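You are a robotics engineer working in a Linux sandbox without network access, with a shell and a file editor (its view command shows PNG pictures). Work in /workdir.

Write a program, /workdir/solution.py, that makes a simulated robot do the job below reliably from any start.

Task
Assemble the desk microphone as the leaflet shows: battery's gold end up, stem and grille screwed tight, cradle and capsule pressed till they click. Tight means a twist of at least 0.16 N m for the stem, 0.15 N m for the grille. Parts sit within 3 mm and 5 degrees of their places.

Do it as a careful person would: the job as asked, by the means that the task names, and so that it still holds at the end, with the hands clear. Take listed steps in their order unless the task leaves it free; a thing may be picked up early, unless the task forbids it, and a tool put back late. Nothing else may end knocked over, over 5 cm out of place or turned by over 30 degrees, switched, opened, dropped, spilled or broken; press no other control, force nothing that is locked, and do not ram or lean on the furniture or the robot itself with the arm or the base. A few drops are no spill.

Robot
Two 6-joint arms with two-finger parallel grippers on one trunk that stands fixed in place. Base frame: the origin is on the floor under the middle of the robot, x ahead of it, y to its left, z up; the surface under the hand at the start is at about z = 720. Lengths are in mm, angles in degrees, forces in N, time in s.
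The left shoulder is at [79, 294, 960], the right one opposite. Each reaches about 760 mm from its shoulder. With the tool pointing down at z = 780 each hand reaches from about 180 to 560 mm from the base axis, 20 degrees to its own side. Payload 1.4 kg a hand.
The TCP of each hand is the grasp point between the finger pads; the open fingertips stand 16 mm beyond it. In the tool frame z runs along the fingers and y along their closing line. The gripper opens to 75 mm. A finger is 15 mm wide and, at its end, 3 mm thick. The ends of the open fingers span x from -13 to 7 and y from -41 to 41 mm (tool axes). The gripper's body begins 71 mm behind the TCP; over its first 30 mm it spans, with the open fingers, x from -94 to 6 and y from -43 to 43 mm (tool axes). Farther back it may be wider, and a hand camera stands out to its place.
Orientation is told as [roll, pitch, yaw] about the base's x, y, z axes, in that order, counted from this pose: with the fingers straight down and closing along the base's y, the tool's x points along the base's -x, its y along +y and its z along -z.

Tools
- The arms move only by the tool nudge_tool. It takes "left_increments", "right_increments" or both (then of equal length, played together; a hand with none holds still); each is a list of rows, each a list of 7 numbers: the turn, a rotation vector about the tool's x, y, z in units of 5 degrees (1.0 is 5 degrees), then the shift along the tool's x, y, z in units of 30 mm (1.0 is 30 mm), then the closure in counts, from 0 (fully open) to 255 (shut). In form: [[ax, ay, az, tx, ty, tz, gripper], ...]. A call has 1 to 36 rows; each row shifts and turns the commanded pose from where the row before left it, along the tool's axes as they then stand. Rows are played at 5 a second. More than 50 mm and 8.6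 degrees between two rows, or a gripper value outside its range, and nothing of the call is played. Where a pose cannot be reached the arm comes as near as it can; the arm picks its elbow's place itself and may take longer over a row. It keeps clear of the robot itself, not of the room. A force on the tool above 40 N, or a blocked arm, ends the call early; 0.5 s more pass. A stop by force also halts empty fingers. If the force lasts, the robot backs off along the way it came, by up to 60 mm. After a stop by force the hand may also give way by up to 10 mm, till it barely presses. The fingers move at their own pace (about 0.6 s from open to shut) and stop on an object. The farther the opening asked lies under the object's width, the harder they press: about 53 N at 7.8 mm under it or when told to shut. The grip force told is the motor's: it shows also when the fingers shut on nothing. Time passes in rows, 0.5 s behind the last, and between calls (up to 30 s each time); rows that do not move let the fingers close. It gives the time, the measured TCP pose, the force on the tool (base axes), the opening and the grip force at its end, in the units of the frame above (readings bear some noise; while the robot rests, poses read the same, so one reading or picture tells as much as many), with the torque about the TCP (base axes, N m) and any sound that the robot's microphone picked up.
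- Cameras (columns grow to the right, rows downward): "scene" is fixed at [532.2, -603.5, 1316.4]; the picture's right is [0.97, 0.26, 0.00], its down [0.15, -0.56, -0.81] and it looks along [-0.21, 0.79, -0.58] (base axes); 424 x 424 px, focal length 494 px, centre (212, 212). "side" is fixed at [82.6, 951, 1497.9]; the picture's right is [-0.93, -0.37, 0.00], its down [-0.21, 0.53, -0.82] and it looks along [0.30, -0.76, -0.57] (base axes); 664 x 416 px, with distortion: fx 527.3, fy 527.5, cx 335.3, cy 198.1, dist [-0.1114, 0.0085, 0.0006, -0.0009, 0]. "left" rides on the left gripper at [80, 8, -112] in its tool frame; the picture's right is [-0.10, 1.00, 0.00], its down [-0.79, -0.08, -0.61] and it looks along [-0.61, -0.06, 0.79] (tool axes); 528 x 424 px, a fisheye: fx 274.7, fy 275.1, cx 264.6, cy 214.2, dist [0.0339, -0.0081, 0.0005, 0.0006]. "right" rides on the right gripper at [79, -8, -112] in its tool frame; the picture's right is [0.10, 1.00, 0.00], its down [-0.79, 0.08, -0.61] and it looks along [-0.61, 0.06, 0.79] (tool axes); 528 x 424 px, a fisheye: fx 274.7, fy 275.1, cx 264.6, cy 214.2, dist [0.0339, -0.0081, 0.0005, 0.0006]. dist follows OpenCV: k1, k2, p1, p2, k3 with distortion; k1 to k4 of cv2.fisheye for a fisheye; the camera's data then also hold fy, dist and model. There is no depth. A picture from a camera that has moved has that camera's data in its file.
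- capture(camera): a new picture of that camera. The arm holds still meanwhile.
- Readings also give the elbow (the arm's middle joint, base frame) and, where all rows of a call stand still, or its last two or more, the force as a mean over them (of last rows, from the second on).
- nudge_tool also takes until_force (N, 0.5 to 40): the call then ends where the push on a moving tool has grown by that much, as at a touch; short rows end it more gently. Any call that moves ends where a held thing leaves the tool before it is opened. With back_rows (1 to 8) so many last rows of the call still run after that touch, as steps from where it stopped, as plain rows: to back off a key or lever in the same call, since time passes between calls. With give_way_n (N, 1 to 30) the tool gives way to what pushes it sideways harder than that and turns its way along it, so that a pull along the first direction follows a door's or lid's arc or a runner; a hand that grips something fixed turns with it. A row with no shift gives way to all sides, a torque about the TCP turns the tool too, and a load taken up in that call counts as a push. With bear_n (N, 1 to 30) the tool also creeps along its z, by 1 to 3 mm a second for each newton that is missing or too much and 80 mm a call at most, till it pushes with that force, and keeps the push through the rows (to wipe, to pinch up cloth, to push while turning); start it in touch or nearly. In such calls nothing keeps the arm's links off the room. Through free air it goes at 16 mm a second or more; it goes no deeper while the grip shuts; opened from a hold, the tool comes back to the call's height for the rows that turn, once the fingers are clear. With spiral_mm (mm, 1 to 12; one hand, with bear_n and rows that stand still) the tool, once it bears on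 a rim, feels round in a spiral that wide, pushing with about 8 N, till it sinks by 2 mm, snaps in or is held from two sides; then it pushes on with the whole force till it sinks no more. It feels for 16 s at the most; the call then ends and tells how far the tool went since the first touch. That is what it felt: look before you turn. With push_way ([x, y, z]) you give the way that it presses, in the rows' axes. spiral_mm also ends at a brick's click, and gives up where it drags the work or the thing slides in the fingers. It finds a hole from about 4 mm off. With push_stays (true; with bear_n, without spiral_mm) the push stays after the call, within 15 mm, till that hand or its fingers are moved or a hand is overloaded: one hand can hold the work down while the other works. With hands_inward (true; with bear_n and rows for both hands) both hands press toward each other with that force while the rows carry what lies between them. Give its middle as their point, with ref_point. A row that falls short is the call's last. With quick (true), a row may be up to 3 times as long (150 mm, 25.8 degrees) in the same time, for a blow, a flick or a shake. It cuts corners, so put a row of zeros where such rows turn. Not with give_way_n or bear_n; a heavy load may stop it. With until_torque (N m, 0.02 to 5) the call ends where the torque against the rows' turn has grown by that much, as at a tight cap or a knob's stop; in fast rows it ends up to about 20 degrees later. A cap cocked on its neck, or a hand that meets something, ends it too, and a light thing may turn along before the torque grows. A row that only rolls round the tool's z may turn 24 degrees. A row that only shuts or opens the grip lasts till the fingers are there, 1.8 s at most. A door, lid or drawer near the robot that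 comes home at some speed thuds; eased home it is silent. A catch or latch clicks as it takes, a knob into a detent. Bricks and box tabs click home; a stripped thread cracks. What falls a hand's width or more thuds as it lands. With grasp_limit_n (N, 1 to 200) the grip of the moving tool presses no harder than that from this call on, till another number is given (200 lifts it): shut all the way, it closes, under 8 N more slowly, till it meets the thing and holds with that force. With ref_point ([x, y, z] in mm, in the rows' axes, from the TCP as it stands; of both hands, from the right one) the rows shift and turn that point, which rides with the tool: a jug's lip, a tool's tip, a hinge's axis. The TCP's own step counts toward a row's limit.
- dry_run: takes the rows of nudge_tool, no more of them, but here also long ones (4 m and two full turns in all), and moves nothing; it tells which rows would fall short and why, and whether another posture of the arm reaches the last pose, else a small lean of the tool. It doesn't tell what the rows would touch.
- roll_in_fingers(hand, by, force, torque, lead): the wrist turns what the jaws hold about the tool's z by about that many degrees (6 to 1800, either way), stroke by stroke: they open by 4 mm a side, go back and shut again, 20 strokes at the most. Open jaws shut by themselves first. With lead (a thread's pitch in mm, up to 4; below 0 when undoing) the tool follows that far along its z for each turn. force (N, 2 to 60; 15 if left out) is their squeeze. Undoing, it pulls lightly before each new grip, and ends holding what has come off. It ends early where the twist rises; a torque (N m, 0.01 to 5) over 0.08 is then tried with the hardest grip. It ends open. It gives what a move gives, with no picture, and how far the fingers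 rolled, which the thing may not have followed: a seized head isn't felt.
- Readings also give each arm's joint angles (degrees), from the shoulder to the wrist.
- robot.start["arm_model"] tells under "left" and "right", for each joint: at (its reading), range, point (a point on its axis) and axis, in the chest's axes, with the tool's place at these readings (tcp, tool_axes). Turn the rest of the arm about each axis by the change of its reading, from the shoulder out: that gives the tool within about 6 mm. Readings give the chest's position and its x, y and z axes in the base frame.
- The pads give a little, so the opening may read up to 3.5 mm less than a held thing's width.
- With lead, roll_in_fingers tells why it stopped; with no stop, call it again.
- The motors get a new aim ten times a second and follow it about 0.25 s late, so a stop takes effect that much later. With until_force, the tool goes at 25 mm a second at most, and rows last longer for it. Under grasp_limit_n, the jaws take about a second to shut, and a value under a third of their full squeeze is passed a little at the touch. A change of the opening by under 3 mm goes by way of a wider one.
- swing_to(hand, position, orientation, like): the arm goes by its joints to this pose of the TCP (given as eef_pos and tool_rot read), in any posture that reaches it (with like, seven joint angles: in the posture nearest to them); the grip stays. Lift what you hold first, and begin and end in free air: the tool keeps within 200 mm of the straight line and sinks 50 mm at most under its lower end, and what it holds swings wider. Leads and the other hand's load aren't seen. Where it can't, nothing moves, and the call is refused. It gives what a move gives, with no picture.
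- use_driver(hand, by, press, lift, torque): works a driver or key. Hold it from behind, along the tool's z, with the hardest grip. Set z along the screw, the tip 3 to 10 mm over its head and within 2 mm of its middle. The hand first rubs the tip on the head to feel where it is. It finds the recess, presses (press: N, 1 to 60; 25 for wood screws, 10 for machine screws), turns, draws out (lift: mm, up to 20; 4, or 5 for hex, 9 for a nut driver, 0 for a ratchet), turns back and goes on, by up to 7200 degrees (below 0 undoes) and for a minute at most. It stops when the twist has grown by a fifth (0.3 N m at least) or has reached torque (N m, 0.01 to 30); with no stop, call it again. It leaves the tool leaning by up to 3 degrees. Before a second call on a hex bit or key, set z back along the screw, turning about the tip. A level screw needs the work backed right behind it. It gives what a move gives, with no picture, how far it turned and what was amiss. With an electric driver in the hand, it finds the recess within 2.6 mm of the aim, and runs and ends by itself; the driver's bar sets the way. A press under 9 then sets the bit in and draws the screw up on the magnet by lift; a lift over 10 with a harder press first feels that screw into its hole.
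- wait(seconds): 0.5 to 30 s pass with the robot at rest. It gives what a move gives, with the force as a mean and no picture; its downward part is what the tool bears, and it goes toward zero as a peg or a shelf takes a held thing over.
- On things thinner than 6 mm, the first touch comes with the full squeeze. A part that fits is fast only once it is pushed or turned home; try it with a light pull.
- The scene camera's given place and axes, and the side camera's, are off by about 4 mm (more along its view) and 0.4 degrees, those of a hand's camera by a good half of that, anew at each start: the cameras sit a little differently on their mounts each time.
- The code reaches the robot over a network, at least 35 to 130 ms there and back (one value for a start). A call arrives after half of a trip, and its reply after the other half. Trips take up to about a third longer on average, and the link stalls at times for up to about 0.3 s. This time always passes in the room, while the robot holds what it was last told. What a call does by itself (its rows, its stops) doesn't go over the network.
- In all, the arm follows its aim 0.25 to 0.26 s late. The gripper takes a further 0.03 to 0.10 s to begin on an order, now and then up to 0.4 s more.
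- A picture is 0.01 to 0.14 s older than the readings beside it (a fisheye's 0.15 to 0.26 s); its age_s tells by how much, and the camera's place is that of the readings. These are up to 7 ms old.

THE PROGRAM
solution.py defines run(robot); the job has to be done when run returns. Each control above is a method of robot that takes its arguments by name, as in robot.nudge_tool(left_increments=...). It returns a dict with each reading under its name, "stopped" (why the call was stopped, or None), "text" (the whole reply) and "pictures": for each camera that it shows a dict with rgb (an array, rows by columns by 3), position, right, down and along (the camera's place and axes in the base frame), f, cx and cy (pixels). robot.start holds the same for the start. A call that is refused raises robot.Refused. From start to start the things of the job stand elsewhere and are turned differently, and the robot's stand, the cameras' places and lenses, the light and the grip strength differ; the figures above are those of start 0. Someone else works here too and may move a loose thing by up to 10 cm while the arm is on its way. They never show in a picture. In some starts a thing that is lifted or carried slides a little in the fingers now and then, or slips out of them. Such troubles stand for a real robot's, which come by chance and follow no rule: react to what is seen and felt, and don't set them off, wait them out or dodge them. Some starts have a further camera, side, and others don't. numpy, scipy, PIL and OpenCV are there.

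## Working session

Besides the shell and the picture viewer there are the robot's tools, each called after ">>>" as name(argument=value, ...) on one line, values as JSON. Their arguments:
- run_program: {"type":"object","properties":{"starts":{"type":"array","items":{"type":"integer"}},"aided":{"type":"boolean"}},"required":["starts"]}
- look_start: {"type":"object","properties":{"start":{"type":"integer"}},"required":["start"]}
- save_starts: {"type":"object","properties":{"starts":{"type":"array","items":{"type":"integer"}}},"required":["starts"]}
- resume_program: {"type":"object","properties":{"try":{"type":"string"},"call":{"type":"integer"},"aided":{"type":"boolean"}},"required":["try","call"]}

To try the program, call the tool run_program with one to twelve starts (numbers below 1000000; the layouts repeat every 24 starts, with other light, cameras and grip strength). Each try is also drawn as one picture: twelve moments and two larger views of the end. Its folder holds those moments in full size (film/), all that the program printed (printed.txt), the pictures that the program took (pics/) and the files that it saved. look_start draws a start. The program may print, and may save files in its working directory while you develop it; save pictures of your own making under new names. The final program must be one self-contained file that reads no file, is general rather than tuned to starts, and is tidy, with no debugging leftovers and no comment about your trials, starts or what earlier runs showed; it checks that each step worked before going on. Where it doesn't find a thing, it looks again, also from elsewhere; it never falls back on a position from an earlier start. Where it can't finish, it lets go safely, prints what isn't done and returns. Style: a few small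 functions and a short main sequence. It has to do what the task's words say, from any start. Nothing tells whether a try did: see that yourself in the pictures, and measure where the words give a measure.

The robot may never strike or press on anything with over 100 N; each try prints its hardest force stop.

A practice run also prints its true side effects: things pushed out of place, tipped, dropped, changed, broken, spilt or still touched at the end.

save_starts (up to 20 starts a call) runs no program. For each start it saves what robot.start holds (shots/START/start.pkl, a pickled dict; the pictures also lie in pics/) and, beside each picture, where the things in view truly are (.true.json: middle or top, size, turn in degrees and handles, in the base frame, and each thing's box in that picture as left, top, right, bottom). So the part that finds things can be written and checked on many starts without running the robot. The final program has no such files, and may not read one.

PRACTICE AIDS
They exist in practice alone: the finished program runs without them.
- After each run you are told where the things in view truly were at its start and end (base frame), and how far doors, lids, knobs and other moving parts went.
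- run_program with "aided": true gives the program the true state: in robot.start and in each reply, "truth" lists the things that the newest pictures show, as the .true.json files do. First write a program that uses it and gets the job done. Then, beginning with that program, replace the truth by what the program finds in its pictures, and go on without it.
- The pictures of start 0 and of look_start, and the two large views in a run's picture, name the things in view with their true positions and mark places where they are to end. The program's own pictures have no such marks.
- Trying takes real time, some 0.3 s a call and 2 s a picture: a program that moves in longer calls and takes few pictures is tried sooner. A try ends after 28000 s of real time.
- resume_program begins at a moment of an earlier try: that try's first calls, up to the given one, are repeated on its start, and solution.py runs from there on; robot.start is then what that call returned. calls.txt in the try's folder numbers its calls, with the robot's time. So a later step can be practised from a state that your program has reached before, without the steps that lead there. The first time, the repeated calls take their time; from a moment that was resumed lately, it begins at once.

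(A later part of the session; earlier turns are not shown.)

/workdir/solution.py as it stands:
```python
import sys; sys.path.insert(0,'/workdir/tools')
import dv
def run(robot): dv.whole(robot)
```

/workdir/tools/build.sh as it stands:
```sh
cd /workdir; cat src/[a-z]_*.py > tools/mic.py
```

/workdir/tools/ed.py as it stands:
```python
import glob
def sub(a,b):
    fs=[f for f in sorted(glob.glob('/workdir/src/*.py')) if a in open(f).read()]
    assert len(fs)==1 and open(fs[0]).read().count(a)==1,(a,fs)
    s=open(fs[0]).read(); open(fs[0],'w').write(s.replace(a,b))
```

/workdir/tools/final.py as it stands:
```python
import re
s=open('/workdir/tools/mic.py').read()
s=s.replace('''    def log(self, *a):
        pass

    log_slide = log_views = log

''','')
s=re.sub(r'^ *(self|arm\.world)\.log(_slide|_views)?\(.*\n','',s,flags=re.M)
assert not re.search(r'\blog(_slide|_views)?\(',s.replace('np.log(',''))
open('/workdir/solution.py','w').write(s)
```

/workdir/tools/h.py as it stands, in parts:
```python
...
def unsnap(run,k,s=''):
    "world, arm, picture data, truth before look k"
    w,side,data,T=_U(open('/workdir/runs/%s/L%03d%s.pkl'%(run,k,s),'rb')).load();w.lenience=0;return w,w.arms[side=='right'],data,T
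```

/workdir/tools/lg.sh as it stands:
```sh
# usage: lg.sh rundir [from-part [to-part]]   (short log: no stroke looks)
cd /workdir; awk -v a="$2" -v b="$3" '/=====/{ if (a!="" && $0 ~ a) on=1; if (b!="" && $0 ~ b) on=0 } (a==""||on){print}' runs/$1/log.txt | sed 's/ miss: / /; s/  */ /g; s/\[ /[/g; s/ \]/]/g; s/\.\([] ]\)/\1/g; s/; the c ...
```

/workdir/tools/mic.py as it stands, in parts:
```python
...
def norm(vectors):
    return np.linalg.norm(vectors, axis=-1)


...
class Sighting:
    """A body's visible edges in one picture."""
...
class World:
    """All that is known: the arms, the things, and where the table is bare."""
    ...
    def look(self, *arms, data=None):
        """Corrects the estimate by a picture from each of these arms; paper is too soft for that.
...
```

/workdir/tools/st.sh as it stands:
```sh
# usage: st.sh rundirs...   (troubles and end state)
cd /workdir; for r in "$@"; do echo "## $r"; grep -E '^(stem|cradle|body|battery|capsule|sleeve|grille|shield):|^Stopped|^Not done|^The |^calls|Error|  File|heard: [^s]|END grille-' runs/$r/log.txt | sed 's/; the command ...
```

```bash
cd /workdir; cp -r src src_old13; sh tools/st.sh $(cd runs; ls -d 062_*)
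```

```text
## 062_start145
sleeve: it needs another grip
The microphone is assembled.
END grille-body 147 stem-foot 165
calls 1086 looks 140 real 2142 cpu 147
ste [0.3 0.5] z18 t0;cra [0.3 0.5] z54 t0;bod [0.3 0.5] z71 t0;bat [0.3 0.5] z105 t0;cap [0.3 0.5] z136 t0;sle [1.3 0.5] z142 t0;gri [0.3 0.5] z133 t0;shi [0.1 -0.4] z4 t0;
## 062_start146
stem: the left arm has no clear way
cradle: the cradle isn't where it was
The microphone is assembled.
END grille-body 90 stem-foot 118
calls 976 looks 124 real 2034 cpu 156
ste [0.1 0.4] z18 t0;cra [0.1 0.4] z54 t0;bod [0.1 0.4] z71 t0;bat [0.1 0.4] z105 t0;cap [0.1 0.4] z136 t0;sle [0.1 0.4] z142 t0;gri [0.1 0.4] z133 t0;shi [-0.8 0.4] z4 t0;
## 062_start147
capsule: the left arm has no clear way
The microphone is assembled.
END grille-body 5 stem-foot 138
calls 838 looks 105 real 1755 cpu 123
ste [0.5 0.4] z18 t0;cra [0.5 0.4] z54 t0;bod [0.5 -0.6] z71 t0;bat [-0.5 -0.6] z105 t0;cap [0.5 -0.6] z136 t0;sle [0.5 -0.6] z142 t0;gri [0.5 -0.6] z133 t0;shi [0.6 -0.] z4 t0;
## 062_start148
The microphone is assembled.
END grille-body 291 stem-foot 175
calls 820 looks 104 real 1757 cpu 117
ste [-0.6 -0.1] z18 t0;cra [-0.6 -0.1] z54 t0;bod [-0.6 -0.1] z71 t0;bat [-0.6 -0.1] z105 t0;cap [-0.6 -0.1] z136 t0;sle [-0.6 -0.1] z142 t0;gri [-0.6 -0.1] z133 t0;shi [-0.5 -0.3] z4 t0;
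## 062_start150
cradle: the cradle isn't where it was
The microphone is assembled.
END grille-body 89 stem-foot 152
calls 877 looks 110 real 1807 cpu 123
ste [0.5 0.] z18 t0;cra [0.5 0.] z54 t0;bod [0.5 0.] z71 t0;bat [0.5 -1.] z105 t0;cap [0.5 0.] z136 t0;sle [0.5 0.] z142 t0;gri [0.5 0.] z133 t0;shi [0.5 0.] z4 t0;
## 062_start151
The microphone is assembled.
END grille-body 63 stem-foot 32
calls 810 looks 103 real 1733 cpu 127
ste [0.1 0.] z18 t0;cra [0.1 0.] z54 t0;bod [-0.9 -1.] z71 t0;bat [-0.9 -1.] z105 t0;cap [-0.9 -1.] z136 t0;sle [-0.9 -1.] z142 t0;gri [-0.9 -1.] z133 t0;shi [0.1 -1.] z4 t0;
## 062_start152
The microphone is assembled.
END grille-body 210 stem-foot 94
calls 965 looks 127 real 1931 cpu 155
ste [-0.1 -0.1] z18 t0;cra [-0.1 -0.1] z54 t0;bod [0.9 -0.1] z71 t0;bat [-0.1 -0.1] z105 t0;cap [0.9 -0.1] z136 t0;sle [-0.1 -0.1] z142 t0;gri [0.9 -0.1] z133 t0;shi [0.9 -0.1] z4 t0;
## 062_start153
 4 battery: it has slid in the fingers
The microphone is assembled.
END grille-body 86 stem-foot 134
calls 964 looks 120 real 2006 cpu 144
ste [0.1 -0.4] z18 t0;cra [0.1 -0.4] z54 t0;bod [0.1 -0.4] z71 t0;bat [0.1 -1.4] z105 t0;cap [0.1 -0.4] z136 t0;sle [1.1 -0.4] z142 t0;gri [0.1 -0.4] z133 t0;shi [0.3 -0.5] z4 t0;
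## 062_start154
The microphone is assembled.
END grille-body 164 stem-foot 353
calls 932 looks 118 real 1895 cpu 126
ste [-0.2 0.3] z18 t0;cra [-0.2 0.3] z54 t0;bod [-0.2 0.3] z71 t0;bat [-0.2 1.3] z105 t0;cap [-0.2 0.3] z136 t0;sle [0.8 0.3] z142 t0;gri [-0.2 0.3] z133 t0;shi [-0.1 0.4] z4 t0;
## 062_start155
The microphone is assembled.
END grille-body 70 stem-foot 53
calls 855 looks 109 real 1818 cpu 122
ste [0.6 0.4] z18 t0;cra [0.6 0.4] z54 t0;bod [0.6 0.4] z71 t0;bat [0.6 0.4] z105 t0;cap [0.6 0.4] z136 t0;sle [0.6 0.4] z142 t0;gri [0.6 0.4] z133 t0;shi [0.3 -0.1] z4 t0;
## 062_start159
The microphone is assembled.
END grille-body 344 stem-foot 322
calls 867 looks 108 real 1816 cpu 117
ste [0.5 0.] z18 t0;cra [0.5 0.] z54 t0;bod [0.5 0.] z71 t0;bat [0.5 1.] z105 t0;cap [0.5 0.] z136 t0;sle [-0.5 1.] z142 t0;gri [0.5 0.] z133 t0;shi [0.5 0.] z4 t0;
## 062_start167
capsule: the fingers don't get round the capsule
The microphone is assembled.
END grille-body 239 stem-foot 140
calls 804 looks 102 real 1672 cpu 123
ste [0.4 -0.4] z18 t0;cra [0.4 -0.4] z54 t0;bod [-0.6 -0.4] z71 t0;bat [-0.6 -1.4] z105 t0;cap [-0.6 -0.4] z136 t0;sle [-0.6 -0.4] z142 t0;gri [-0.6 -0.4] z133 t0;shi [-0.2 -0.3] z4 t0;
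```

```bash
cd /workdir; W=210 sh tools/lg.sh 062_start146 stem cradle | head -16; echo; W=210 sh tools/lg.sh 062_start147 capsule sleeve | head -14; echo; W=210 sh tools/lg.sh 062_start153 battery capsule | head -48; echo;  W=210 sh tools/lg.sh 062_start167 capsule sleeve | head -12
```

```text
 0 ===== stem t=0 foot [497 -2 0 -73 0]
 6 look3 r stem 0.50/0.59 true [621 105 0 -16 0] est [626.7 105.7 0]
 6 search sleeve present 0.00 share 1.00 best 1.38 [611.8 -117.2] [608 -117 0 104 0]
 6 search capsule present 0.00 share 1.00 best 1.50 [477.3 105] [471 102 0 -112 0]
 6 search stem known present 0.89 share 0.94 best 0.96 [528.7 -216.2] [621 105 0 -16 0]
 12 look4 l stem 0.56/0.67 true [621 105 0 -16 0] est [626.8 105.5 0]
 18 look5 r - true [621 105 0 -16 0] est [627.2 105 0]
 24 look6 l settle 0.8/0.2 stem 0.71/0.96 true [621 105 0 -16 0] est [627 104.5 0]
 24 search holder present 0.00 share 1.00 best 1.34 [559.1 150] [550 141 4 -90 0]
 28 look7 l stem 0.46/0.28! true [621 105 0 -16 0] est [626.2 104.8 0]
 34 look8 r stem 0.48/0.45 true [621 105 0 -16 0] est [626 103.3 0]
 34 search grille present 0.00 share 1.00 best 1.30 [532.7 -217.9] [531 -211 0 154 0]
 34 search stem known present 1.03 share 0.93 best 1.05 [618.9 92.7] [621 105 0 -16 0]
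 34 plan 0.24 left p51 h-75 z26 w26
 41 look9 l stem 0.56/0.66 miss:shie true [621 105 0 -16 0] est [624.4 104 0]
 41 search foot known present 1.16 share 0.95 best 0.64 [519 -2.4] [497 -2 0 -73 0]

354 ===== capsule t=0 foot [321 85 0 -124 0]
354 plan 0.88 right p0 h90 z27 w26
361 look50 r caps 0.63/0.48 true [435 -55 0 -72 0] est [437.1 -54.6 0]
366 look51 r settle 1.0/0.1 caps 0.63/0.41 true [435 -55 0 -72 0] est [437.1 -54.6 0]
372 reached r p-0 h90 [-0 0.3 1.4] [-0.3 0.3 0.1] push -0.6
373 held w24.7
376 look52 r slide 0.96/1.02 [-7 5 12] caps 0.63/0.42 true [433 -58 19 -72 1] est [433.6 -56.9 20.4]
380 look53 r slide 0.98/1.00 [1 -1 -3] caps 0.65/0.57 true [-1.5 -0.6] z181 tilt1 yaw4 | est [-1.7 -1.5] z183.1 tilt1
381 view p40 h-15 d361 
capsule: the left arm has no clear way
383 look54 r slide 0.95/0.95 [1 -1 -2] caps 0.66/0.55 true [-1.5 -0.6] z181 tilt1 yaw4 | est [-1.7 -1.4] z183.1 tilt1
384 view p40 h-30 d361 
390 look55 r slide 1.40/1.43 [1 0 -2] side 0.51/0.29 caps 0.64/0.59 true [-2.5 -0.6] z181 tilt1 yaw4 | est [-1.6 -1.1] z183.0 tilt3
397 look56 r slide 1.51/1.55 [-4 1 11] side 0.62/0.44 caps 0.59/0.40 true [-0.5 0.4] z168 tilt2 yaw5 | est [-1.1 0.3] z168.2 tilt2

337 ===== battery t=0 foot [455 -78 0 119 0]
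337 plan 0.44 left p-42 h85 z50 w14
345 look46 l settle 0.6/0.1 batt 0.77/0.73 miss:shie true [478 51 0 138 0] est [480.8 48.5 0]
350 look47 l batt 0.77/0.72 true [478 51 0 138 0] est [480.9 48.4 0]
355 reached l p-42 h85 [0.1 -0.4 0.8] [0.1 -0.3 -0.1] push 1.0
356 held w13.1
359 look48 l slide 0.84/0.90 [-2 2 11] batt 0.79/0.81 true [475 52 21 138 1] est [477.2 47.7 20.8]
365 look49 l settle 0.5/0.1 slide 0.77/0.86 [-2 2 8] batt 0.77/0.69 miss:crad true [2.1 4.6] z164 tilt3 yaw-105 | est [3.6 6.4] z162.7 tilt1
366 view p0 h-0 d501 REST
370 look50 l slide 1.50/1.74 [1 -3 -4] TAKEN side 0.91/1.00 batt 0.73/0.76 miss:crad true [2.1 4.6] z164 tilt3 yaw-105 | est [1.6 5.6] z165.4 tilt3
378 look51 l slide 1.34/1.37 [-2 4 13] side - batt 0.75/0.80 true [0.1 0.6] z145 tilt1 yaw-106 | est [-1 0.3] z146.4 tilt2
385 look52 l slide 1.34/1.49 [-2 3 12] TAKEN side - batt 0.83/0.85 true [2.1 1.6] z140 tilt2 yaw-106 | est [5.7 3.7] z139.5 tilt11
battery: it has slid in the fingers
390 look53 l slide 0.80/0.81 [-3 5 1] batt 0.80/0.87 miss:crad true [-6.9 -0.4] z160 tilt9 yaw-110 | est [-4.3 1.6] z159.2 tilt1
391 view p40 h60 d399 
397 look54 l slide 1.71/1.79 [2 -2 -8] side 0.90/1.00 batt 0.65/0.78 true [-6.9 -0.4] z161 tilt9 yaw-110 | est [-7.3 0.7] z162.6 tilt8
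battery: it has slid in the fingers
403 look55 l slide 0.77/0.89 [-0 0 10] batt 0.74/0.89 true [1.1 3.6] z164 tilt2 yaw-106 | est [0.1 3.8] z165.1 tilt1
404 view p0 h-0 d502 REST
408 look56 l slide 1.54/1.55 [-2 3 11] side - batt 0.77/0.82 true [0.1 2.6] z164 tilt2 yaw-106 | est [0 3.5] z165.1 tilt1
415 look57 l slide 1.48/1.47 [-0 1 -3] side - batt 0.75/0.77 true [0.1 -0.4] z149 tilt0 yaw-105 | est [-1.2 -0.1] z149.1 tilt2
422 look58 l slide 1.38/1.49 [-1 1 13] TAKEN side - batt 0.86/0.91 true [1.1 -0.4] z140 tilt2 yaw-105 | est [5.4 2.5] z141.5 tilt13
battery: it has slid in the fingers
427 look59 l slide 0.81/0.81 [0 -0 -2] batt 0.82/0.92 miss:crad true [-7.9 -1.4] z167 tilt10 yaw-105 | est [-4.9 0.4] z166.7 tilt0
428 view p0 h-0 d502 REST
432 look60 l slide 1.65/1.85 [1 -0 -4] TAKEN side 0.90/1.00 batt 0.87/0.97 miss:crad true [-7.9 -1.4] z167 tilt10 yaw-105 | est [-6.4 0.8] z167.2 tilt5
440 look61 l slide 1.49/1.52 [1 -1 -0] side - batt 0.87/0.97 miss:crad true [0.1 -1.4] z150 tilt7 yaw-106 | est [1.9 0.6] z150.9 tilt1
battery: it has slid in the fingers
443 look62 l settle 1.7/0.3 slide 0.85/0.85 [-0 0 0] batt 0.85/0.97 miss:crad true [-1.9 0.6] z154 tilt7 yaw-105 | est [-0.2 3.2] z154.5 tilt1
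444 view p0 h-0 d502 REST
448 look63 l slide 1.59/1.80 [-0 0 0] TAKEN side - batt 0.85/0.94 miss:crad true [-1.9 0.6] z154 tilt7 yaw-105 | est [-0.1 3.2] z154.1 tilt1
453 look64 l slide 1.61/1.53 [0 -0 1] side - batt 0.80/0.80 miss:crad true [-2.9 -0.4] z151 tilt7 yaw-106 | est [-0.6 1.4] z149.9 tilt1
462 look65 l slide 1.51/1.55 [-0 0 -1] side - batt 0.86/0.97 miss:crad true [-2.9 -1.4] z141 tilt7 yaw-106 | est [-0.7 0.5] z140.5 tilt0
469 press p-36 h-162 136.4/-0 136.8/0 134.0/1 133.2/1 133.4/1 133.6/3 132.9/2 off [-1.8 0.4] lag [-7.9 0.6 -15.5]
484 press p-35 h-162 145.6/-2 142.2/-0 139.6/3 135.8/-1 131.4/0 129.2/1 125.3/-0 122.7/1 121.9/1 122.0/3 120.8/3 120.4/3 119.1/2 off [-1.3 -1] lag [-9.2 -4 -17.7]
487 press p-37 h-162 117.3/4 116.1/2 112.8/3 off [-3.2 -1.5] lag [-11.2 -4.6 -19.6]
494 look66 l side 0.65/0.56 batt 0.49/0.71 miss:crad true [0.1 -1.4] z105 tilt0 yaw-111 | est [-0.8 0.4] z104.8 tilt0

350 ===== capsule t=0 foot [367 2 0 83 0]
350 plan 0.87 left p0 h-115 z27 w26
358 look48 l caps 0.75/0.77 true [478 34 0 166 0] est [477.9 35.5 0]
363 look49 l settle 0.7/0.1 caps 0.69/0.76 true [478 34 0 166 0] est [477.9 35.5 0]
370 creep short [2.7 -2.7 5] q [-38.2 63.1 -28.2 -38.1 -1.9 -78.2] 38.9/2 33.4/-2 31.4/-1 27.5/1 26.2/1 27.1/-1 22.0/-1 F [3.7 -2.8 -0.9]
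capsule: the fingers don't get round the capsule
373 plan 0.82 right p22 h65 z26 w26
381 look50 r caps 0.76/0.81 miss:stem true [477 34 0 166 0] est [478 35.6 0]
381 search holder known present 0.96 share 1.00 best 0.70 [553.1 -91.5] [400 141 4 -90 0]
386 look51 r caps 0.74/0.73 true [477 34 0 166 0] est [478.1 35.7 0]
393 reached r p22 h65 [-0.2 -0.2 1.5] [0.1 -0 0.1] push 1.0
394 held w24.7
```

```bash
cd /workdir; cat > /tmp/e3.py <<'E'
import sys; sys.path.insert(0,'/workdir/tools')
from ed import sub
sub('''            near = [body for body in rigid if norm((body.pose - held.pose)[:2, 3]) < 120]
            trusted = views[:1 + any(body in near and sighting.seen for body, sighting in sightings[-1].items())]
''','''            placed = any(sighting.seen and norm((body.pose - held.pose)[:2, 3]) < 120 for body, sighting in sightings[-1].items())
            trusted = views[:1 + (placed and len(Sighting(held, *views[-1], self.in_sight).points) >= 14)]
''')
E
tools/py /tmp/e3.py; grep -n "placed = " -B8 -A8 src/f_world.py
```

```text
61-        """Corrects the estimate by a picture from each of these arms; paper is too soft for that.
62-        Returns the first picture and the sightings in it."""
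63-        views, held = [(arm.camera, Picture(data or self.capture(arm))) for arm in arms], arms[0].held
64-        rigid = [body for body in self.known if body.name != "leaflet" and body is not held]
65-        for body in self.known:
66-            body.seen = False
67-        sightings = [absorb(self.estimate, *view, arm.hand[:2] + rigid, self.in_sight) for arm, view in zip(arms, views)]
68-        if held:
69:            placed = any(sighting.seen and norm((body.pose - held.pose)[:2, 3]) < 120 for body, sighting in sightings[-1].items())
70-            trusted = views[:1 + (placed and len(Sighting(held, *views[-1], self.in_sight).points) >= 14)]
71-            follow_slide(arms[0], trusted)
72-            for view, found in zip(trusted, sightings):
73-                found.update(absorb(self.estimate, *view, [held], self.in_sight))
74-        self.log_views(views, sightings)
75-        return views[0][1], sightings[0]
76-
77-    def survey(self, arm, data=None):
```

```bash
cd /workdir; cat > /tmp/e4.py <<'E'
import sys; sys.path.insert(0,'/workdir/tools')
from ed import sub
sub('''            placed = any(sighting.seen and norm((body.pose - held.pose)[:2, 3]) < 120 for body, sighting in sightings[-1].items())
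            trusted = views[:1 + (placed and len(Sighting(held, *views[-1], self.in_sight).points) >= 14)]
''','''            near = [body for body in rigid if norm((body.pose - held.pose)[:2, 3]) < 120]
            anchored = any(body in near and sighting.seen for body, sighting in sightings[-1].items())
            trusted = views[:1 + (anchored and len(Sighting(held, *views[-1], self.in_sight).points) >= 14)]
''')
E
tools/py /tmp/e4.py; sh tools/build.sh; tools/py tools/final.py; cp solution.py final_v2.py; wc -l solution.py; grep -nE "open\(|pickle|truth|\.log" solution.py
tools/py - <<'E'
import sys; sys.path.insert(0,'/workdir/tools')
from h import *
for run,k in (('062_start153',50),('062_start153',52),('062_start153',58),('062_start147',55)):
    w,arm,data,T=unsnap(run,k);d2=unsnap(run,k,'s')[2];q=[data,d2];w.capture=lambda a:q.pop(0)
    World.log_slide=lambda w,a,p,b,l,t:print(run,k,'%.2f %.2f'%(p,b),t)
    w.look(arm,arm.other)
E
```

```text
1620 solution.py
242:        red, green, blue = np.moveaxis(np.log(self.rgb + 0.04), -1, 0)
769:        stretch = abs(np.log(max(start[2] - STRAIGHT, 10) / max(end[2] - STRAIGHT, 10)))
062_start153 50 0.81 0.85 False
062_start153 52 0.75 0.87 False
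062_start153 58 0.80 0.89 False
062_start147 55 1.47 1.51 False
```

>>> run_program(starts=[168,173,180,181,182,184,185,186,187,188,189,190])

```text
start 168: the program ran to its end; ended at 1352 s after 929 calls; force stops 0; side effects: none; picture: runs/063_start168/film.png
truly, at the start (base frame, mm): cast foot middle [370.0, 20.0, 735.0], turned 9.0 degrees; microphone body middle [522.0, 40.0, 755.0], turned 146.0 degrees; battery middle [473.0, 147.0, 745.0], turned 119.0 degrees; foam sleeve middle [474.0, -64.0, 736.0], turned 23.0 degrees; pop shield middle [500.0, 141.0, 812.0], turned -90.0 degrees; stem middle [526.0, -87.0, 744.0], turned -177.0 degrees; shock cradle middle [357.0, 226.0, 740.0], turned -133.0 degrees; capsule middle [379.0, -123.0, 736.0], turned 34.0 degrees; grille middle [539.0, -176.0, 743.0], turned -158.0 degrees; camera bracket middle [400.0, 377.0, 725.0], turned -94.0 degrees; link plug middle [510.0, 315.0, 740.0], turned -90.0 degrees; lock pin middle [514.0, 380.0, 727.0], turned -90.0 degrees; leaflet middle [654.0, 26.0, 867.0], turned -90.0 degrees; lock pin middle [514.0, 435.0, 727.0], turned -90.0 degrees; thumb nut middle [361.0, 510.0, 733.0], turned -90.0 degrees
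truly, at the end (base frame, mm): cast foot middle [368.0, 21.0, 735.0], turned 9.0 degrees; microphone body middle [367.0, 32.0, 827.0], turned 24.0 degrees; battery middle [367.0, 32.0, 850.0], turned -19.0 degrees; foam sleeve middle [367.0, 32.0, 878.0], turned -62.0 degrees; pop shield middle [376.0, -25.0, 812.0], turned 9.0 degrees; stem middle [367.0, 32.0, 762.0], turned -152.0 degrees; shock cradle middle [367.0, 32.0, 795.0], turned 132.0 degrees; capsule middle [367.0, 32.0, 872.0], turned -21.0 degrees; grille middle [367.0, 32.0, 877.0], turned 127.0 degrees; thumb nut middle [361.0, 510.0, 733.0], turned -90.0 degrees; camera bracket middle [400.0, 377.0, 725.0], turned -94.0 degrees; lock pin middle [514.0, 380.0, 727.0], turned -90.0 degrees; lock pin middle [514.0, 435.0, 727.0], turned -90.0 degrees; link plug middle [510.0, 315.0, 740.0], turned -90.0 degrees
cradle: it has slid in the fingers
The microphone is assembled.

start 173: the program ran to its end; ended at 1297 s after 897 calls; force stops 0; side effects: none; picture: runs/063_start173/film.png
truly, at the start (base frame, mm): cast foot middle [313.0, 4.0, 735.0], turned -112.0 degrees; microphone body middle [462.0, -228.0, 755.0], turned -68.0 degrees; battery middle [273.0, -134.0, 745.0], turned 119.0 degrees; foam sleeve middle [327.0, -157.0, 736.0], turned -22.0 degrees; pop shield middle [350.0, 141.0, 812.0], turned -90.0 degrees; stem middle [279.0, 244.0, 744.0], turned 115.0 degrees; shock cradle middle [217.0, 137.0, 740.0], turned 171.0 degrees; capsule middle [206.0, 210.0, 736.0], turned -26.0 degrees; grille middle [192.0, -81.0, 743.0], turned -68.0 degrees; leaflet middle [501.0, 77.0, 867.0], turned -90.0 degrees; link plug middle [360.0, 315.0, 740.0], turned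 -90.0 degrees; camera bracket middle [250.0, 377.0, 725.0], turned -94.0 degrees; lock pin middle [364.0, 380.0, 727.0], turned -90.0 degrees; lock pin middle [364.0, 435.0, 727.0], turned -90.0 degrees
truly, at the end (base frame, mm): cast foot middle [314.0, 4.0, 735.0], turned -112.0 degrees; microphone body middle [325.0, -1.0, 827.0], turned 38.0 degrees; battery middle [325.0, -1.0, 850.0], turned -85.0 degrees; foam sleeve middle [325.0, 0.0, 878.0], turned 75.0 degrees; pop shield middle [271.0, 21.0, 812.0], turned -113.0 degrees; stem middle [325.0, 0.0, 762.0], turned 8.0 degrees; shock cradle middle [325.0, 0.0, 795.0], turned 89.0 degrees; capsule middle [325.0, -1.0, 872.0], turned -160.0 degrees; grille middle [325.0, -1.0, 877.0], turned -167.0 degrees; camera bracket middle [250.0, 377.0, 725.0], turned -94.0 degrees; lock pin middle [364.0, 380.0, 727.0], turned -90.0 degrees; lock pin middle [364.0, 435.0, 727.0], turned -90.0 degrees; link plug middle [360.0, 315.0, 740.0], turned -90.0 degrees; leaflet middle [519.0, 560.0, 867.0], turned -90.0 degrees; leaflet middle [501.0, 77.0, 867.0], turned -90.0 degrees
The microphone is assembled.

start 180: the program ran to its end; ended at 1269 s after 848 calls; force stops 0; side effects: none; picture: runs/063_start180/film.png
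truly, at the start (base frame, mm): cast foot middle [504.0, 131.0, 735.0], turned 6.0 degrees; microphone body middle [467.0, -108.0, 755.0], turned -27.0 degrees; battery middle [362.0, 102.0, 745.0], turned -107.0 degrees; foam sleeve middle [366.0, 246.0, 736.0], turned -67.0 degrees; pop shield middle [500.0, 241.0, 812.0], turned -90.0 degrees; stem middle [370.0, 340.0, 744.0], turned 153.0 degrees; shock cradle middle [602.0, 357.0, 740.0], turned 145.0 degrees; capsule middle [471.0, 5.0, 736.0], turned 60.0 degrees; grille middle [535.0, 9.0, 743.0], turned 105.0 degrees; link plug middle [510.0, 415.0, 740.0], turned -90.0 degrees; camera bracket middle [400.0, 477.0, 725.0], turned -94.0 degrees; lock pin middle [514.0, 480.0, 727.0], turned -90.0 degrees; lock pin middle [514.0, 535.0, 727.0], turned -90.0 degrees; leaflet middle [654.0, 74.0, 867.0], turned -89.0 degrees; thumb nut middle [361.0, 610.0, 733.0], turned -90.0 degrees
truly, at the end (base frame, mm): cast foot middle [506.0, 127.0, 735.0], turned 6.0 degrees; microphone body middle [505.0, 138.0, 827.0], turned 37.0 degrees; battery middle [505.0, 138.0, 850.0], turned -63.0 degrees; foam sleeve middle [505.0, 138.0, 878.0], turned -47.0 degrees; pop shield middle [511.0, 81.0, 812.0], turned 6.0 degrees; stem middle [505.0, 138.0, 762.0], turned -61.0 degrees; shock cradle middle [505.0, 138.0, 795.0], turned -162.0 degrees; capsule middle [505.0, 138.0, 872.0], turned 70.0 degrees; grille middle [505.0, 138.0, 877.0], turned 145.0 degrees; camera bracket middle [400.0, 477.0, 725.0], turned -94.0 degrees; thumb nut middle [361.0, 610.0, 733.0], turned -90.0 degrees; link plug middle [510.0, 415.0, 740.0], turned -90.0 degrees; lock pin middle [514.0, 480.0, 727.0], turned -90.0 degrees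; lock pin middle [514.0, 535.0, 727.0], turned -90.0 degrees
stem: the stem isn't where it was
The microphone is assembled.

start 181: the program ran to its end; ended at 1153 s after 793 calls; force stops 0; side effects: none; picture: runs/063_start181/film.png
truly, at the start (base frame, mm): cast foot middle [379.0, -112.0, 735.0], turned 101.0 degrees; microphone body middle [439.0, -252.0, 755.0], turned 84.0 degrees; battery middle [403.0, 133.0, 745.0], turned 83.0 degrees; foam sleeve middle [262.0, -66.0, 736.0], turned 140.0 degrees; pop shield middle [450.0, 91.0, 812.0], turned -90.0 degrees; stem middle [316.0, 133.0, 744.0], turned 98.0 degrees; shock cradle middle [571.0, 216.0, 740.0], turned -179.0 degrees; capsule middle [364.0, -16.0, 736.0], turned -90.0 degrees; grille middle [491.0, -162.0, 743.0], turned 169.0 degrees; link plug middle [460.0, 265.0, 740.0], turned -90.0 degrees; camera bracket middle [350.0, 327.0, 725.0], turned -94.0 degrees; lock pin middle [464.0, 330.0, 727.0], turned -90.0 degrees; leaflet middle [597.0, -56.0, 867.0], turned -90.0 degrees; lock pin middle [464.0, 385.0, 727.0], turned -90.0 degrees; thumb nut middle [311.0, 460.0, 733.0], turned -90.0 degrees; leaflet middle [619.0, 510.0, 867.0], turned -90.0 degrees
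truly, at the end (base frame, mm): cast foot middle [379.0, -113.0, 735.0], turned 102.0 degrees; microphone body middle [368.0, -115.0, 827.0], turned -55.0 degrees; battery middle [368.0, -115.0, 850.0], turned -56.0 degrees; foam sleeve middle [368.0, -115.0, 878.0], turned -63.0 degrees; pop shield middle [425.0, -103.0, 812.0], turned -78.0 degrees; stem middle [368.0, -115.0, 762.0], turned 176.0 degrees; shock cradle middle [368.0, -115.0, 795.0], turned 118.0 degrees; capsule middle [368.0, -115.0, 872.0], turned 82.0 degrees; grille middle [368.0, -115.0, 877.0], turned 41.0 degrees; thumb nut middle [311.0, 460.0, 733.0], turned -90.0 degrees; camera bracket middle [350.0, 327.0, 725.0], turned -94.0 degrees; lock pin middle [464.0, 385.0, 727.0], turned -90.0 degrees; lock pin middle [464.0, 330.0, 727.0], turned -90.0 degrees; link plug middle [460.0, 265.0, 740.0], turned -90.0 degrees; spacer plate middle [321.0, 700.0, 726.0], turned -87.0 degrees; leaflet middle [619.0, 510.0, 867.0], turned -90.0 degrees
The microphone is assembled.

start 182: the program ran to its end; ended at 1531 s after 1008 calls; force stops 0; side effects: none; picture: runs/063_start182/film.png
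truly, at the start (base frame, mm): cast foot middle [264.0, 19.0, 735.0], turned 93.0 degrees; microphone body middle [218.0, -212.0, 755.0], turned 150.0 degrees; battery middle [332.0, -161.0, 745.0], turned -168.0 degrees; foam sleeve middle [413.0, -223.0, 736.0], turned -168.0 degrees; pop shield middle [350.0, 141.0, 812.0], turned -90.0 degrees; stem middle [205.0, -101.0, 744.0], turned -130.0 degrees; shock cradle middle [275.0, 234.0, 740.0], turned 69.0 degrees; capsule middle [268.0, 113.0, 736.0], turned -67.0 degrees; grille middle [400.0, 87.0, 743.0], turned 19.0 degrees; leaflet middle [519.0, 10.0, 867.0], turned -90.0 degrees; link plug middle [360.0, 315.0, 740.0], turned -90.0 degrees; camera bracket middle [250.0, 377.0, 725.0], turned -94.0 degrees; lock pin middle [364.0, 380.0, 727.0], turned -90.0 degrees; lock pin middle [364.0, 435.0, 727.0], turned -90.0 degrees; thumb nut middle [211.0, 510.0, 733.0], turned -90.0 degrees
truly, at the end (base frame, mm): cast foot middle [265.0, 19.0, 735.0], turned 93.0 degrees; microphone body middle [253.0, 18.0, 827.0], turned -173.0 degrees; battery middle [253.0, 18.0, 850.0], turned -145.0 degrees; foam sleeve middle [253.0, 18.0, 878.0], turned -23.0 degrees; pop shield middle [311.0, 21.0, 812.0], turned -87.0 degrees; stem middle [253.0, 18.0, 762.0], turned 174.0 degrees; shock cradle middle [253.0, 18.0, 795.0], turned -111.0 degrees; capsule middle [253.0, 18.0, 872.0], turned -152.0 degrees; grille middle [253.0, 18.0, 877.0], turned 59.0 degrees; camera bracket middle [250.0, 377.0, 725.0], turned -94.0 degrees; lock pin middle [364.0, 380.0, 727.0], turned -90.0 degrees; lock pin middle [364.0, 435.0, 727.0], turned -90.0 degrees; link plug middle [360.0, 315.0, 740.0], turned -90.0 degrees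; leaflet middle [519.0, 560.0, 867.0], turned -90.0 degrees
sleeve: the left arm has no clear way
grille: it found no way there; nothing moved
The microphone is assembled.

start 184: the program ran to its end; ended at 1184 s after 809 calls; force stops 0; side effects: none; picture: runs/063_start184/film.png
truly, at the start (base frame, mm): cast foot middle [412.0, -198.0, 735.0], turned 58.0 degrees; microphone body middle [555.0, -151.0, 755.0], turned 65.0 degrees; battery middle [424.0, 213.0, 745.0], turned 107.0 degrees; foam sleeve middle [345.0, 46.0, 736.0], turned 177.0 degrees; pop shield middle [500.0, 91.0, 812.0], turned -90.0 degrees; stem middle [400.0, -27.0, 744.0], turned -89.0 degrees; shock cradle middle [385.0, 137.0, 740.0], turned -63.0 degrees; capsule middle [495.0, 13.0, 736.0], turned 110.0 degrees; grille middle [541.0, -269.0, 743.0], turned 42.0 degrees; link plug middle [510.0, 265.0, 740.0], turned -90.0 degrees; camera bracket middle [400.0, 327.0, 725.0], turned -94.0 degrees; lock pin middle [514.0, 330.0, 727.0], turned -90.0 degrees; leaflet middle [670.0, -24.0, 867.0], turned -91.0 degrees; lock pin middle [514.0, 385.0, 727.0], turned -90.0 degrees; thumb nut middle [361.0, 460.0, 733.0], turned -90.0 degrees
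truly, at the end (base frame, mm): cast foot middle [412.0, -199.0, 735.0], turned 59.0 degrees; microphone body middle [402.0, -193.0, 827.0], turned -41.0 degrees; battery middle [402.0, -193.0, 850.0], turned -65.0 degrees; foam sleeve middle [402.0, -193.0, 878.0], turned 45.0 degrees; pop shield middle [451.0, -223.0, 812.0], turned -121.0 degrees; stem middle [402.0, -193.0, 762.0], turned -51.0 degrees; shock cradle middle [402.0, -193.0, 795.0], turned -100.0 degrees; capsule middle [402.0, -193.0, 872.0], turned -88.0 degrees; grille middle [402.0, -193.0, 877.0], turned 132.0 degrees; thumb nut middle [361.0, 460.0, 733.0], turned -90.0 degrees; camera bracket middle [400.0, 327.0, 725.0], turned -94.0 degrees; lock pin middle [514.0, 385.0, 727.0], turned -90.0 degrees; lock pin middle [514.0, 330.0, 727.0], turned -90.0 degrees; link plug middle [510.0, 265.0, 740.0], turned -90.0 degrees; spacer plate middle [371.0, 700.0, 726.0], turned -87.0 degrees; gripper body middle [453.0, 700.0, 753.0], turned -92.0 degrees
The microphone is assembled.

start 185: the program ran to its end; ended at 1429 s after 1016 calls; force stops 0; side effects: none; picture: runs/063_start185/film.png
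truly, at the start (base frame, mm): cast foot middle [558.0, 76.0, 735.0], turned 10.0 degrees; microphone body middle [467.0, -76.0, 755.0], turned 159.0 degrees; battery middle [470.0, 70.0, 745.0], turned -4.0 degrees; foam sleeve middle [418.0, 17.0, 736.0], turned 68.0 degrees; pop shield middle [550.0, 191.0, 812.0], turned -90.0 degrees; stem middle [499.0, 183.0, 744.0], turned 56.0 degrees; shock cradle middle [430.0, 209.0, 740.0], turned -155.0 degrees; capsule middle [553.0, -98.0, 736.0], turned -91.0 degrees; grille middle [464.0, -160.0, 743.0], turned 85.0 degrees; camera bracket middle [450.0, 427.0, 725.0], turned -94.0 degrees; link plug middle [560.0, 365.0, 740.0], turned -90.0 degrees; lock pin middle [564.0, 430.0, 727.0], turned -90.0 degrees; leaflet middle [711.0, 48.0, 867.0], turned -90.0 degrees; lock pin middle [564.0, 485.0, 727.0], turned -90.0 degrees; thumb nut middle [411.0, 560.0, 733.0], turned -90.0 degrees
truly, at the end (base frame, mm): cast foot middle [558.0, 77.0, 735.0], turned 10.0 degrees; microphone body middle [556.0, 88.0, 827.0], turned -103.0 degrees; battery middle [556.0, 88.0, 850.0], turned 25.0 degrees; foam sleeve middle [555.0, 88.0, 878.0], turned 146.0 degrees; pop shield middle [566.0, 31.0, 812.0], turned -170.0 degrees; stem middle [556.0, 88.0, 762.0], turned 56.0 degrees; shock cradle middle [556.0, 88.0, 795.0], turned -136.0 degrees; capsule middle [556.0, 88.0, 872.0], turned -63.0 degrees; grille middle [556.0, 88.0, 877.0], turned 175.0 degrees; thumb nut middle [411.0, 560.0, 733.0], turned -90.0 degrees; camera bracket middle [450.0, 427.0, 725.0], turned -94.0 degrees; link plug middle [560.0, 365.0, 740.0], turned -90.0 degrees; lock pin middle [564.0, 430.0, 727.0], turned -90.0 degrees; lock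 pin middle [564.0, 485.0, 727.0], turned -90.0 degrees
The microphone is assembled.

start 186: the program ran to its end; ended at 1235 s after 851 calls; force stops 0; side effects: none; picture: runs/063_start186/film.png
truly, at the start (base frame, mm): cast foot middle [408.0, -40.0, 735.0], turned -90.0 degrees; microphone body middle [405.0, -207.0, 755.0], turned -33.0 degrees; battery middle [373.0, 48.0, 745.0], turned 100.0 degrees; foam sleeve middle [500.0, -261.0, 736.0], turned -59.0 degrees; pop shield middle [450.0, 91.0, 812.0], turned -90.0 degrees; stem middle [413.0, 81.0, 744.0], turned 20.0 degrees; shock cradle middle [369.0, 153.0, 740.0], turned 139.0 degrees; capsule middle [417.0, -271.0, 736.0], turned 157.0 degrees; grille middle [296.0, -241.0, 743.0], turned -27.0 degrees; link plug middle [460.0, 265.0, 740.0], turned -90.0 degrees; camera bracket middle [350.0, 327.0, 725.0], turned -94.0 degrees; lock pin middle [464.0, 330.0, 727.0], turned -90.0 degrees; lock pin middle [464.0, 385.0, 727.0], turned -90.0 degrees; leaflet middle [619.0, -40.0, 867.0], turned -90.0 degrees; thumb nut middle [311.0, 460.0, 733.0], turned -90.0 degrees; leaflet middle [619.0, 510.0, 867.0], turned -90.0 degrees
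truly, at the end (base frame, mm): cast foot middle [409.0, -41.0, 735.0], turned -90.0 degrees; microphone body middle [420.0, -41.0, 827.0], turned -7.0 degrees; battery middle [420.0, -41.0, 850.0], turned 161.0 degrees; foam sleeve middle [420.0, -41.0, 878.0], turned -155.0 degrees; pop shield middle [362.0, -41.0, 812.0], turned -90.0 degrees; stem middle [420.0, -41.0, 762.0], turned -50.0 degrees; shock cradle middle [420.0, -41.0, 795.0], turned 117.0 degrees; capsule middle [420.0, -41.0, 872.0], turned 177.0 degrees; grille middle [420.0, -41.0, 877.0], turned 33.0 degrees; thumb nut middle [311.0, 460.0, 733.0], turned -90.0 degrees; camera bracket middle [350.0, 327.0, 725.0], turned -94.0 degrees; lock pin middle [464.0, 385.0, 727.0], turned -90.0 degrees; lock pin middle [464.0, 330.0, 727.0], turned -90.0 degrees; link plug middle [460.0, 265.0, 740.0], turned -90.0 degrees; spacer plate middle [321.0, 700.0, 726.0], turned -87.0 degrees; gripper body middle [403.0, 700.0, 753.0], turned -92.0 degrees
stem: the stem isn't where it was
capsule: it found no way there; nothing moved
The microphone is assembled.

start 187: the program ran to its end; ended at 1420 s after 943 calls; force stops 0; side effects: none; picture: runs/063_start187/film.png
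truly, at the start (base frame, mm): cast foot middle [467.0, -96.0, 735.0], turned -70.0 degrees; microphone body middle [352.0, -242.0, 755.0], turned 62.0 degrees; battery middle [528.0, 147.0, 745.0], turned -50.0 degrees; foam sleeve middle [447.0, -350.0, 736.0], turned 18.0 degrees; pop shield middle [450.0, 41.0, 812.0], turned -90.0 degrees; stem middle [319.0, -12.0, 744.0], turned 46.0 degrees; shock cradle middle [311.0, 98.0, 740.0], turned -120.0 degrees; capsule middle [330.0, -132.0, 736.0], turned -173.0 degrees; grille middle [502.0, -244.0, 743.0], turned 103.0 degrees; link plug middle [460.0, 215.0, 740.0], turned -90.0 degrees; camera bracket middle [350.0, 277.0, 725.0], turned -94.0 degrees; leaflet middle [619.0, -90.0, 867.0], turned -90.0 degrees; lock pin middle [464.0, 280.0, 727.0], turned -90.0 degrees; lock pin middle [464.0, 335.0, 727.0], turned -90.0 degrees; thumb nut middle [311.0, 410.0, 733.0], turned -90.0 degrees
truly, at the end (base frame, mm): cast foot middle [468.0, -96.0, 735.0], turned -70.0 degrees; microphone body middle [479.0, -93.0, 827.0], turned -160.0 degrees; battery middle [479.0, -92.0, 850.0], turned 152.0 degrees; foam sleeve middle [479.0, -93.0, 878.0], turned -15.0 degrees; pop shield middle [424.0, -112.0, 812.0], turned -70.0 degrees; stem middle [478.0, -92.0, 762.0], turned 21.0 degrees; shock cradle middle [478.0, -92.0, 795.0], turned -156.0 degrees; capsule middle [479.0, -93.0, 872.0], turned 0.0 degrees; grille middle [479.0, -93.0, 877.0], turned -9.0 degrees; thumb nut middle [311.0, 410.0, 733.0], turned -90.0 degrees; camera bracket middle [350.0, 277.0, 725.0], turned -94.0 degrees; lock pin middle [464.0, 335.0, 727.0], turned -90.0 degrees; lock pin middle [464.0, 280.0, 727.0], turned -90.0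 degrees; spacer plate middle [321.0, 650.0, 726.0], turned -87.0 degrees; link plug middle [460.0, 215.0, 740.0], turned -90.0 degrees; gripper body middle [403.0, 650.0, 753.0], turned -92.0 degrees
grille: the right arm is kept from going there
The microphone is assembled.

start 188: the program ran to its end; ended at 1300 s after 881 calls; force stops 0; side effects: none; picture: runs/063_start188/film.png
truly, at the start (base frame, mm): cast foot middle [441.0, 140.0, 735.0], turned 77.0 degrees; microphone body middle [497.0, -62.0, 755.0], turned -171.0 degrees; battery middle [483.0, 256.0, 745.0], turned -41.0 degrees; foam sleeve middle [404.0, -113.0, 736.0], turned 105.0 degrees; pop shield middle [550.0, 191.0, 812.0], turned -90.0 degrees; stem middle [597.0, 265.0, 744.0], turned -17.0 degrees; shock cradle middle [401.0, 260.0, 740.0], turned -101.0 degrees; capsule middle [506.0, -182.0, 736.0], turned -101.0 degrees; grille middle [573.0, -54.0, 743.0], turned -128.0 degrees; camera bracket middle [450.0, 427.0, 725.0], turned -94.0 degrees; link plug middle [560.0, 365.0, 740.0], turned -90.0 degrees; lock pin middle [564.0, 430.0, 727.0], turned -90.0 degrees; thumb nut middle [411.0, 560.0, 733.0], turned -90.0 degrees; lock pin middle [564.0, 485.0, 727.0], turned -90.0 degrees
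truly, at the end (base frame, mm): cast foot middle [441.0, 141.0, 735.0], turned 77.0 degrees; microphone body middle [430.0, 144.0, 827.0], turned 101.0 degrees; battery middle [430.0, 144.0, 850.0], turned 4.0 degrees; pop shield middle [486.0, 131.0, 812.0], turned -103.0 degrees; stem middle [430.0, 144.0, 762.0], turned 5.0 degrees; shock cradle middle [430.0, 144.0, 795.0], turned -129.0 degrees; grille middle [430.0, 144.0, 877.0], turned 154.0 degrees; thumb nut middle [411.0, 560.0, 733.0], turned -90.0 degrees; camera bracket middle [450.0, 427.0, 725.0], turned -94.0 degrees; link plug middle [560.0, 365.0, 740.0], turned -90.0 degrees; lock pin middle [564.0, 430.0, 727.0], turned -90.0 degrees; lock pin middle [564.0, 485.0, 727.0], turned -90.0 degrees
cradle: it has slid in the fingers
cradle: it has slid in the fingers
cradle: it has slid in the fingers
The microphone is assembled.

start 189: the program ran to its end; ended at 1166 s after 813 calls; force stops 0; side effects: none; picture: runs/063_start189/film.png
truly, at the start (base frame, mm): cast foot middle [406.0, -79.0, 735.0], turned -166.0 degrees; microphone body middle [518.0, -28.0, 755.0], turned -134.0 degrees; battery middle [326.0, 133.0, 745.0], turned -70.0 degrees; foam sleeve middle [360.0, 60.0, 736.0], turned -79.0 degrees; pop shield middle [450.0, 91.0, 812.0], turned -90.0 degrees; stem middle [307.0, -132.0, 744.0], turned -53.0 degrees; shock cradle middle [344.0, 195.0, 740.0], turned -64.0 degrees; capsule middle [512.0, -88.0, 736.0], turned 86.0 degrees; grille middle [445.0, -248.0, 743.0], turned -70.0 degrees; link plug middle [460.0, 265.0, 740.0], turned -90.0 degrees; camera bracket middle [350.0, 327.0, 725.0], turned -94.0 degrees; lock pin middle [464.0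, 330.0, 727.0], turned -90.0 degrees; lock pin middle [464.0, 385.0, 727.0], turned -90.0 degrees; leaflet middle [625.0, -66.0, 867.0], turned -90.0 degrees; thumb nut middle [311.0, 460.0, 733.0], turned -90.0 degrees; leaflet middle [619.0, 510.0, 867.0], turned -90.0 degrees
truly, at the end (base frame, mm): cast foot middle [407.0, -79.0, 735.0], turned -166.0 degrees; microphone body middle [410.0, -90.0, 827.0], turned 144.0 degrees; battery middle [410.0, -90.0, 850.0], turned 149.0 degrees; foam sleeve middle [411.0, -90.0, 878.0], turned -24.0 degrees; pop shield middle [395.0, -34.0, 812.0], turned 14.0 degrees; stem middle [410.0, -90.0, 762.0], turned -89.0 degrees; shock cradle middle [410.0, -90.0, 795.0], turned -71.0 degrees; capsule middle [410.0, -90.0, 872.0], turned -114.0 degrees; grille middle [410.0, -90.0, 877.0], turned -160.0 degrees; thumb nut middle [311.0, 460.0, 733.0], turned -90.0 degrees; camera bracket middle [350.0, 327.0, 725.0], turned -94.0 degrees; lock pin middle [464.0, 385.0, 727.0], turned -90.0 degrees; lock pin middle [464.0, 330.0, 727.0], turned -90.0 degrees; link plug middle [460.0, 265.0, 740.0], turned -90.0 degrees; spacer plate middle [321.0, 700.0, 726.0], turned -87.0 degrees; leaflet middle [619.0, 510.0, 867.0], turned -90.0 degrees
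stem: the stem isn't where it was
The microphone is assembled.

start 190: the program ran to its end; ended at 1202 s after 807 calls; force stops 0; side effects: none; picture: runs/063_start190/film.png
truly, at the start (base frame, mm): cast foot middle [458.0, -140.0, 735.0], turned -90.0 degrees; microphone body middle [356.0, -220.0, 755.0], turned 79.0 degrees; battery middle [535.0, -64.0, 745.0], turned 108.0 degrees; foam sleeve middle [397.0, -383.0, 736.0], turned -50.0 degrees; pop shield middle [500.0, -9.0, 812.0], turned -90.0 degrees; stem middle [376.0, -35.0, 744.0], turned 9.0 degrees; shock cradle middle [364.0, 73.0, 740.0], turned 61.0 degrees; capsule middle [322.0, -34.0, 736.0], turned 89.0 degrees; grille middle [512.0, -272.0, 743.0], turned 27.0 degrees; camera bracket middle [400.0, 227.0, 725.0], turned -94.0 degrees; link plug middle [510.0, 165.0, 740.0], turned -90.0 degrees; leaflet middle [652.0, -90.0, 867.0], turned -90.0 degrees; lock pin middle [514.0, 230.0, 727.0], turned -90.0 degrees; thumb nut middle [361.0, 360.0, 733.0], turned -90.0 degrees; lock pin middle [514.0, 285.0, 727.0], turned -90.0 degrees
truly, at the end (base frame, mm): cast foot middle [459.0, -140.0, 735.0], turned -89.0 degrees; microphone body middle [470.0, -140.0, 827.0], turned -58.0 degrees; battery middle [470.0, -140.0, 850.0], turned 24.0 degrees; foam sleeve middle [471.0, -140.0, 878.0], turned 131.0 degrees; pop shield middle [413.0, -141.0, 812.0], turned -89.0 degrees; stem middle [470.0, -140.0, 762.0], turned -57.0 degrees; shock cradle middle [470.0, -140.0, 795.0], turned 72.0 degrees; capsule middle [470.0, -140.0, 872.0], turned -112.0 degrees; grille middle [470.0, -140.0, 877.0], turned -150.0 degrees; thumb nut middle [361.0, 360.0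, 733.0], turned -90.0 degrees; spacer plate middle [371.0, 600.0, 726.0], turned -87.0 degrees; camera bracket middle [400.0, 227.0, 725.0], turned -94.0 degrees; gripper body middle [453.0, 600.0, 753.0], turned -92.0 degrees; lock pin middle [514.0, 285.0, 727.0], turned -90.0 degrees; lock pin middle [514.0, 230.0, 727.0], turned -90.0 degrees; padded finger middle [533.0, 630.0, 758.0], turned -90.0 degrees
sleeve: it has slid in the fingers
The microphone is assembled.
```

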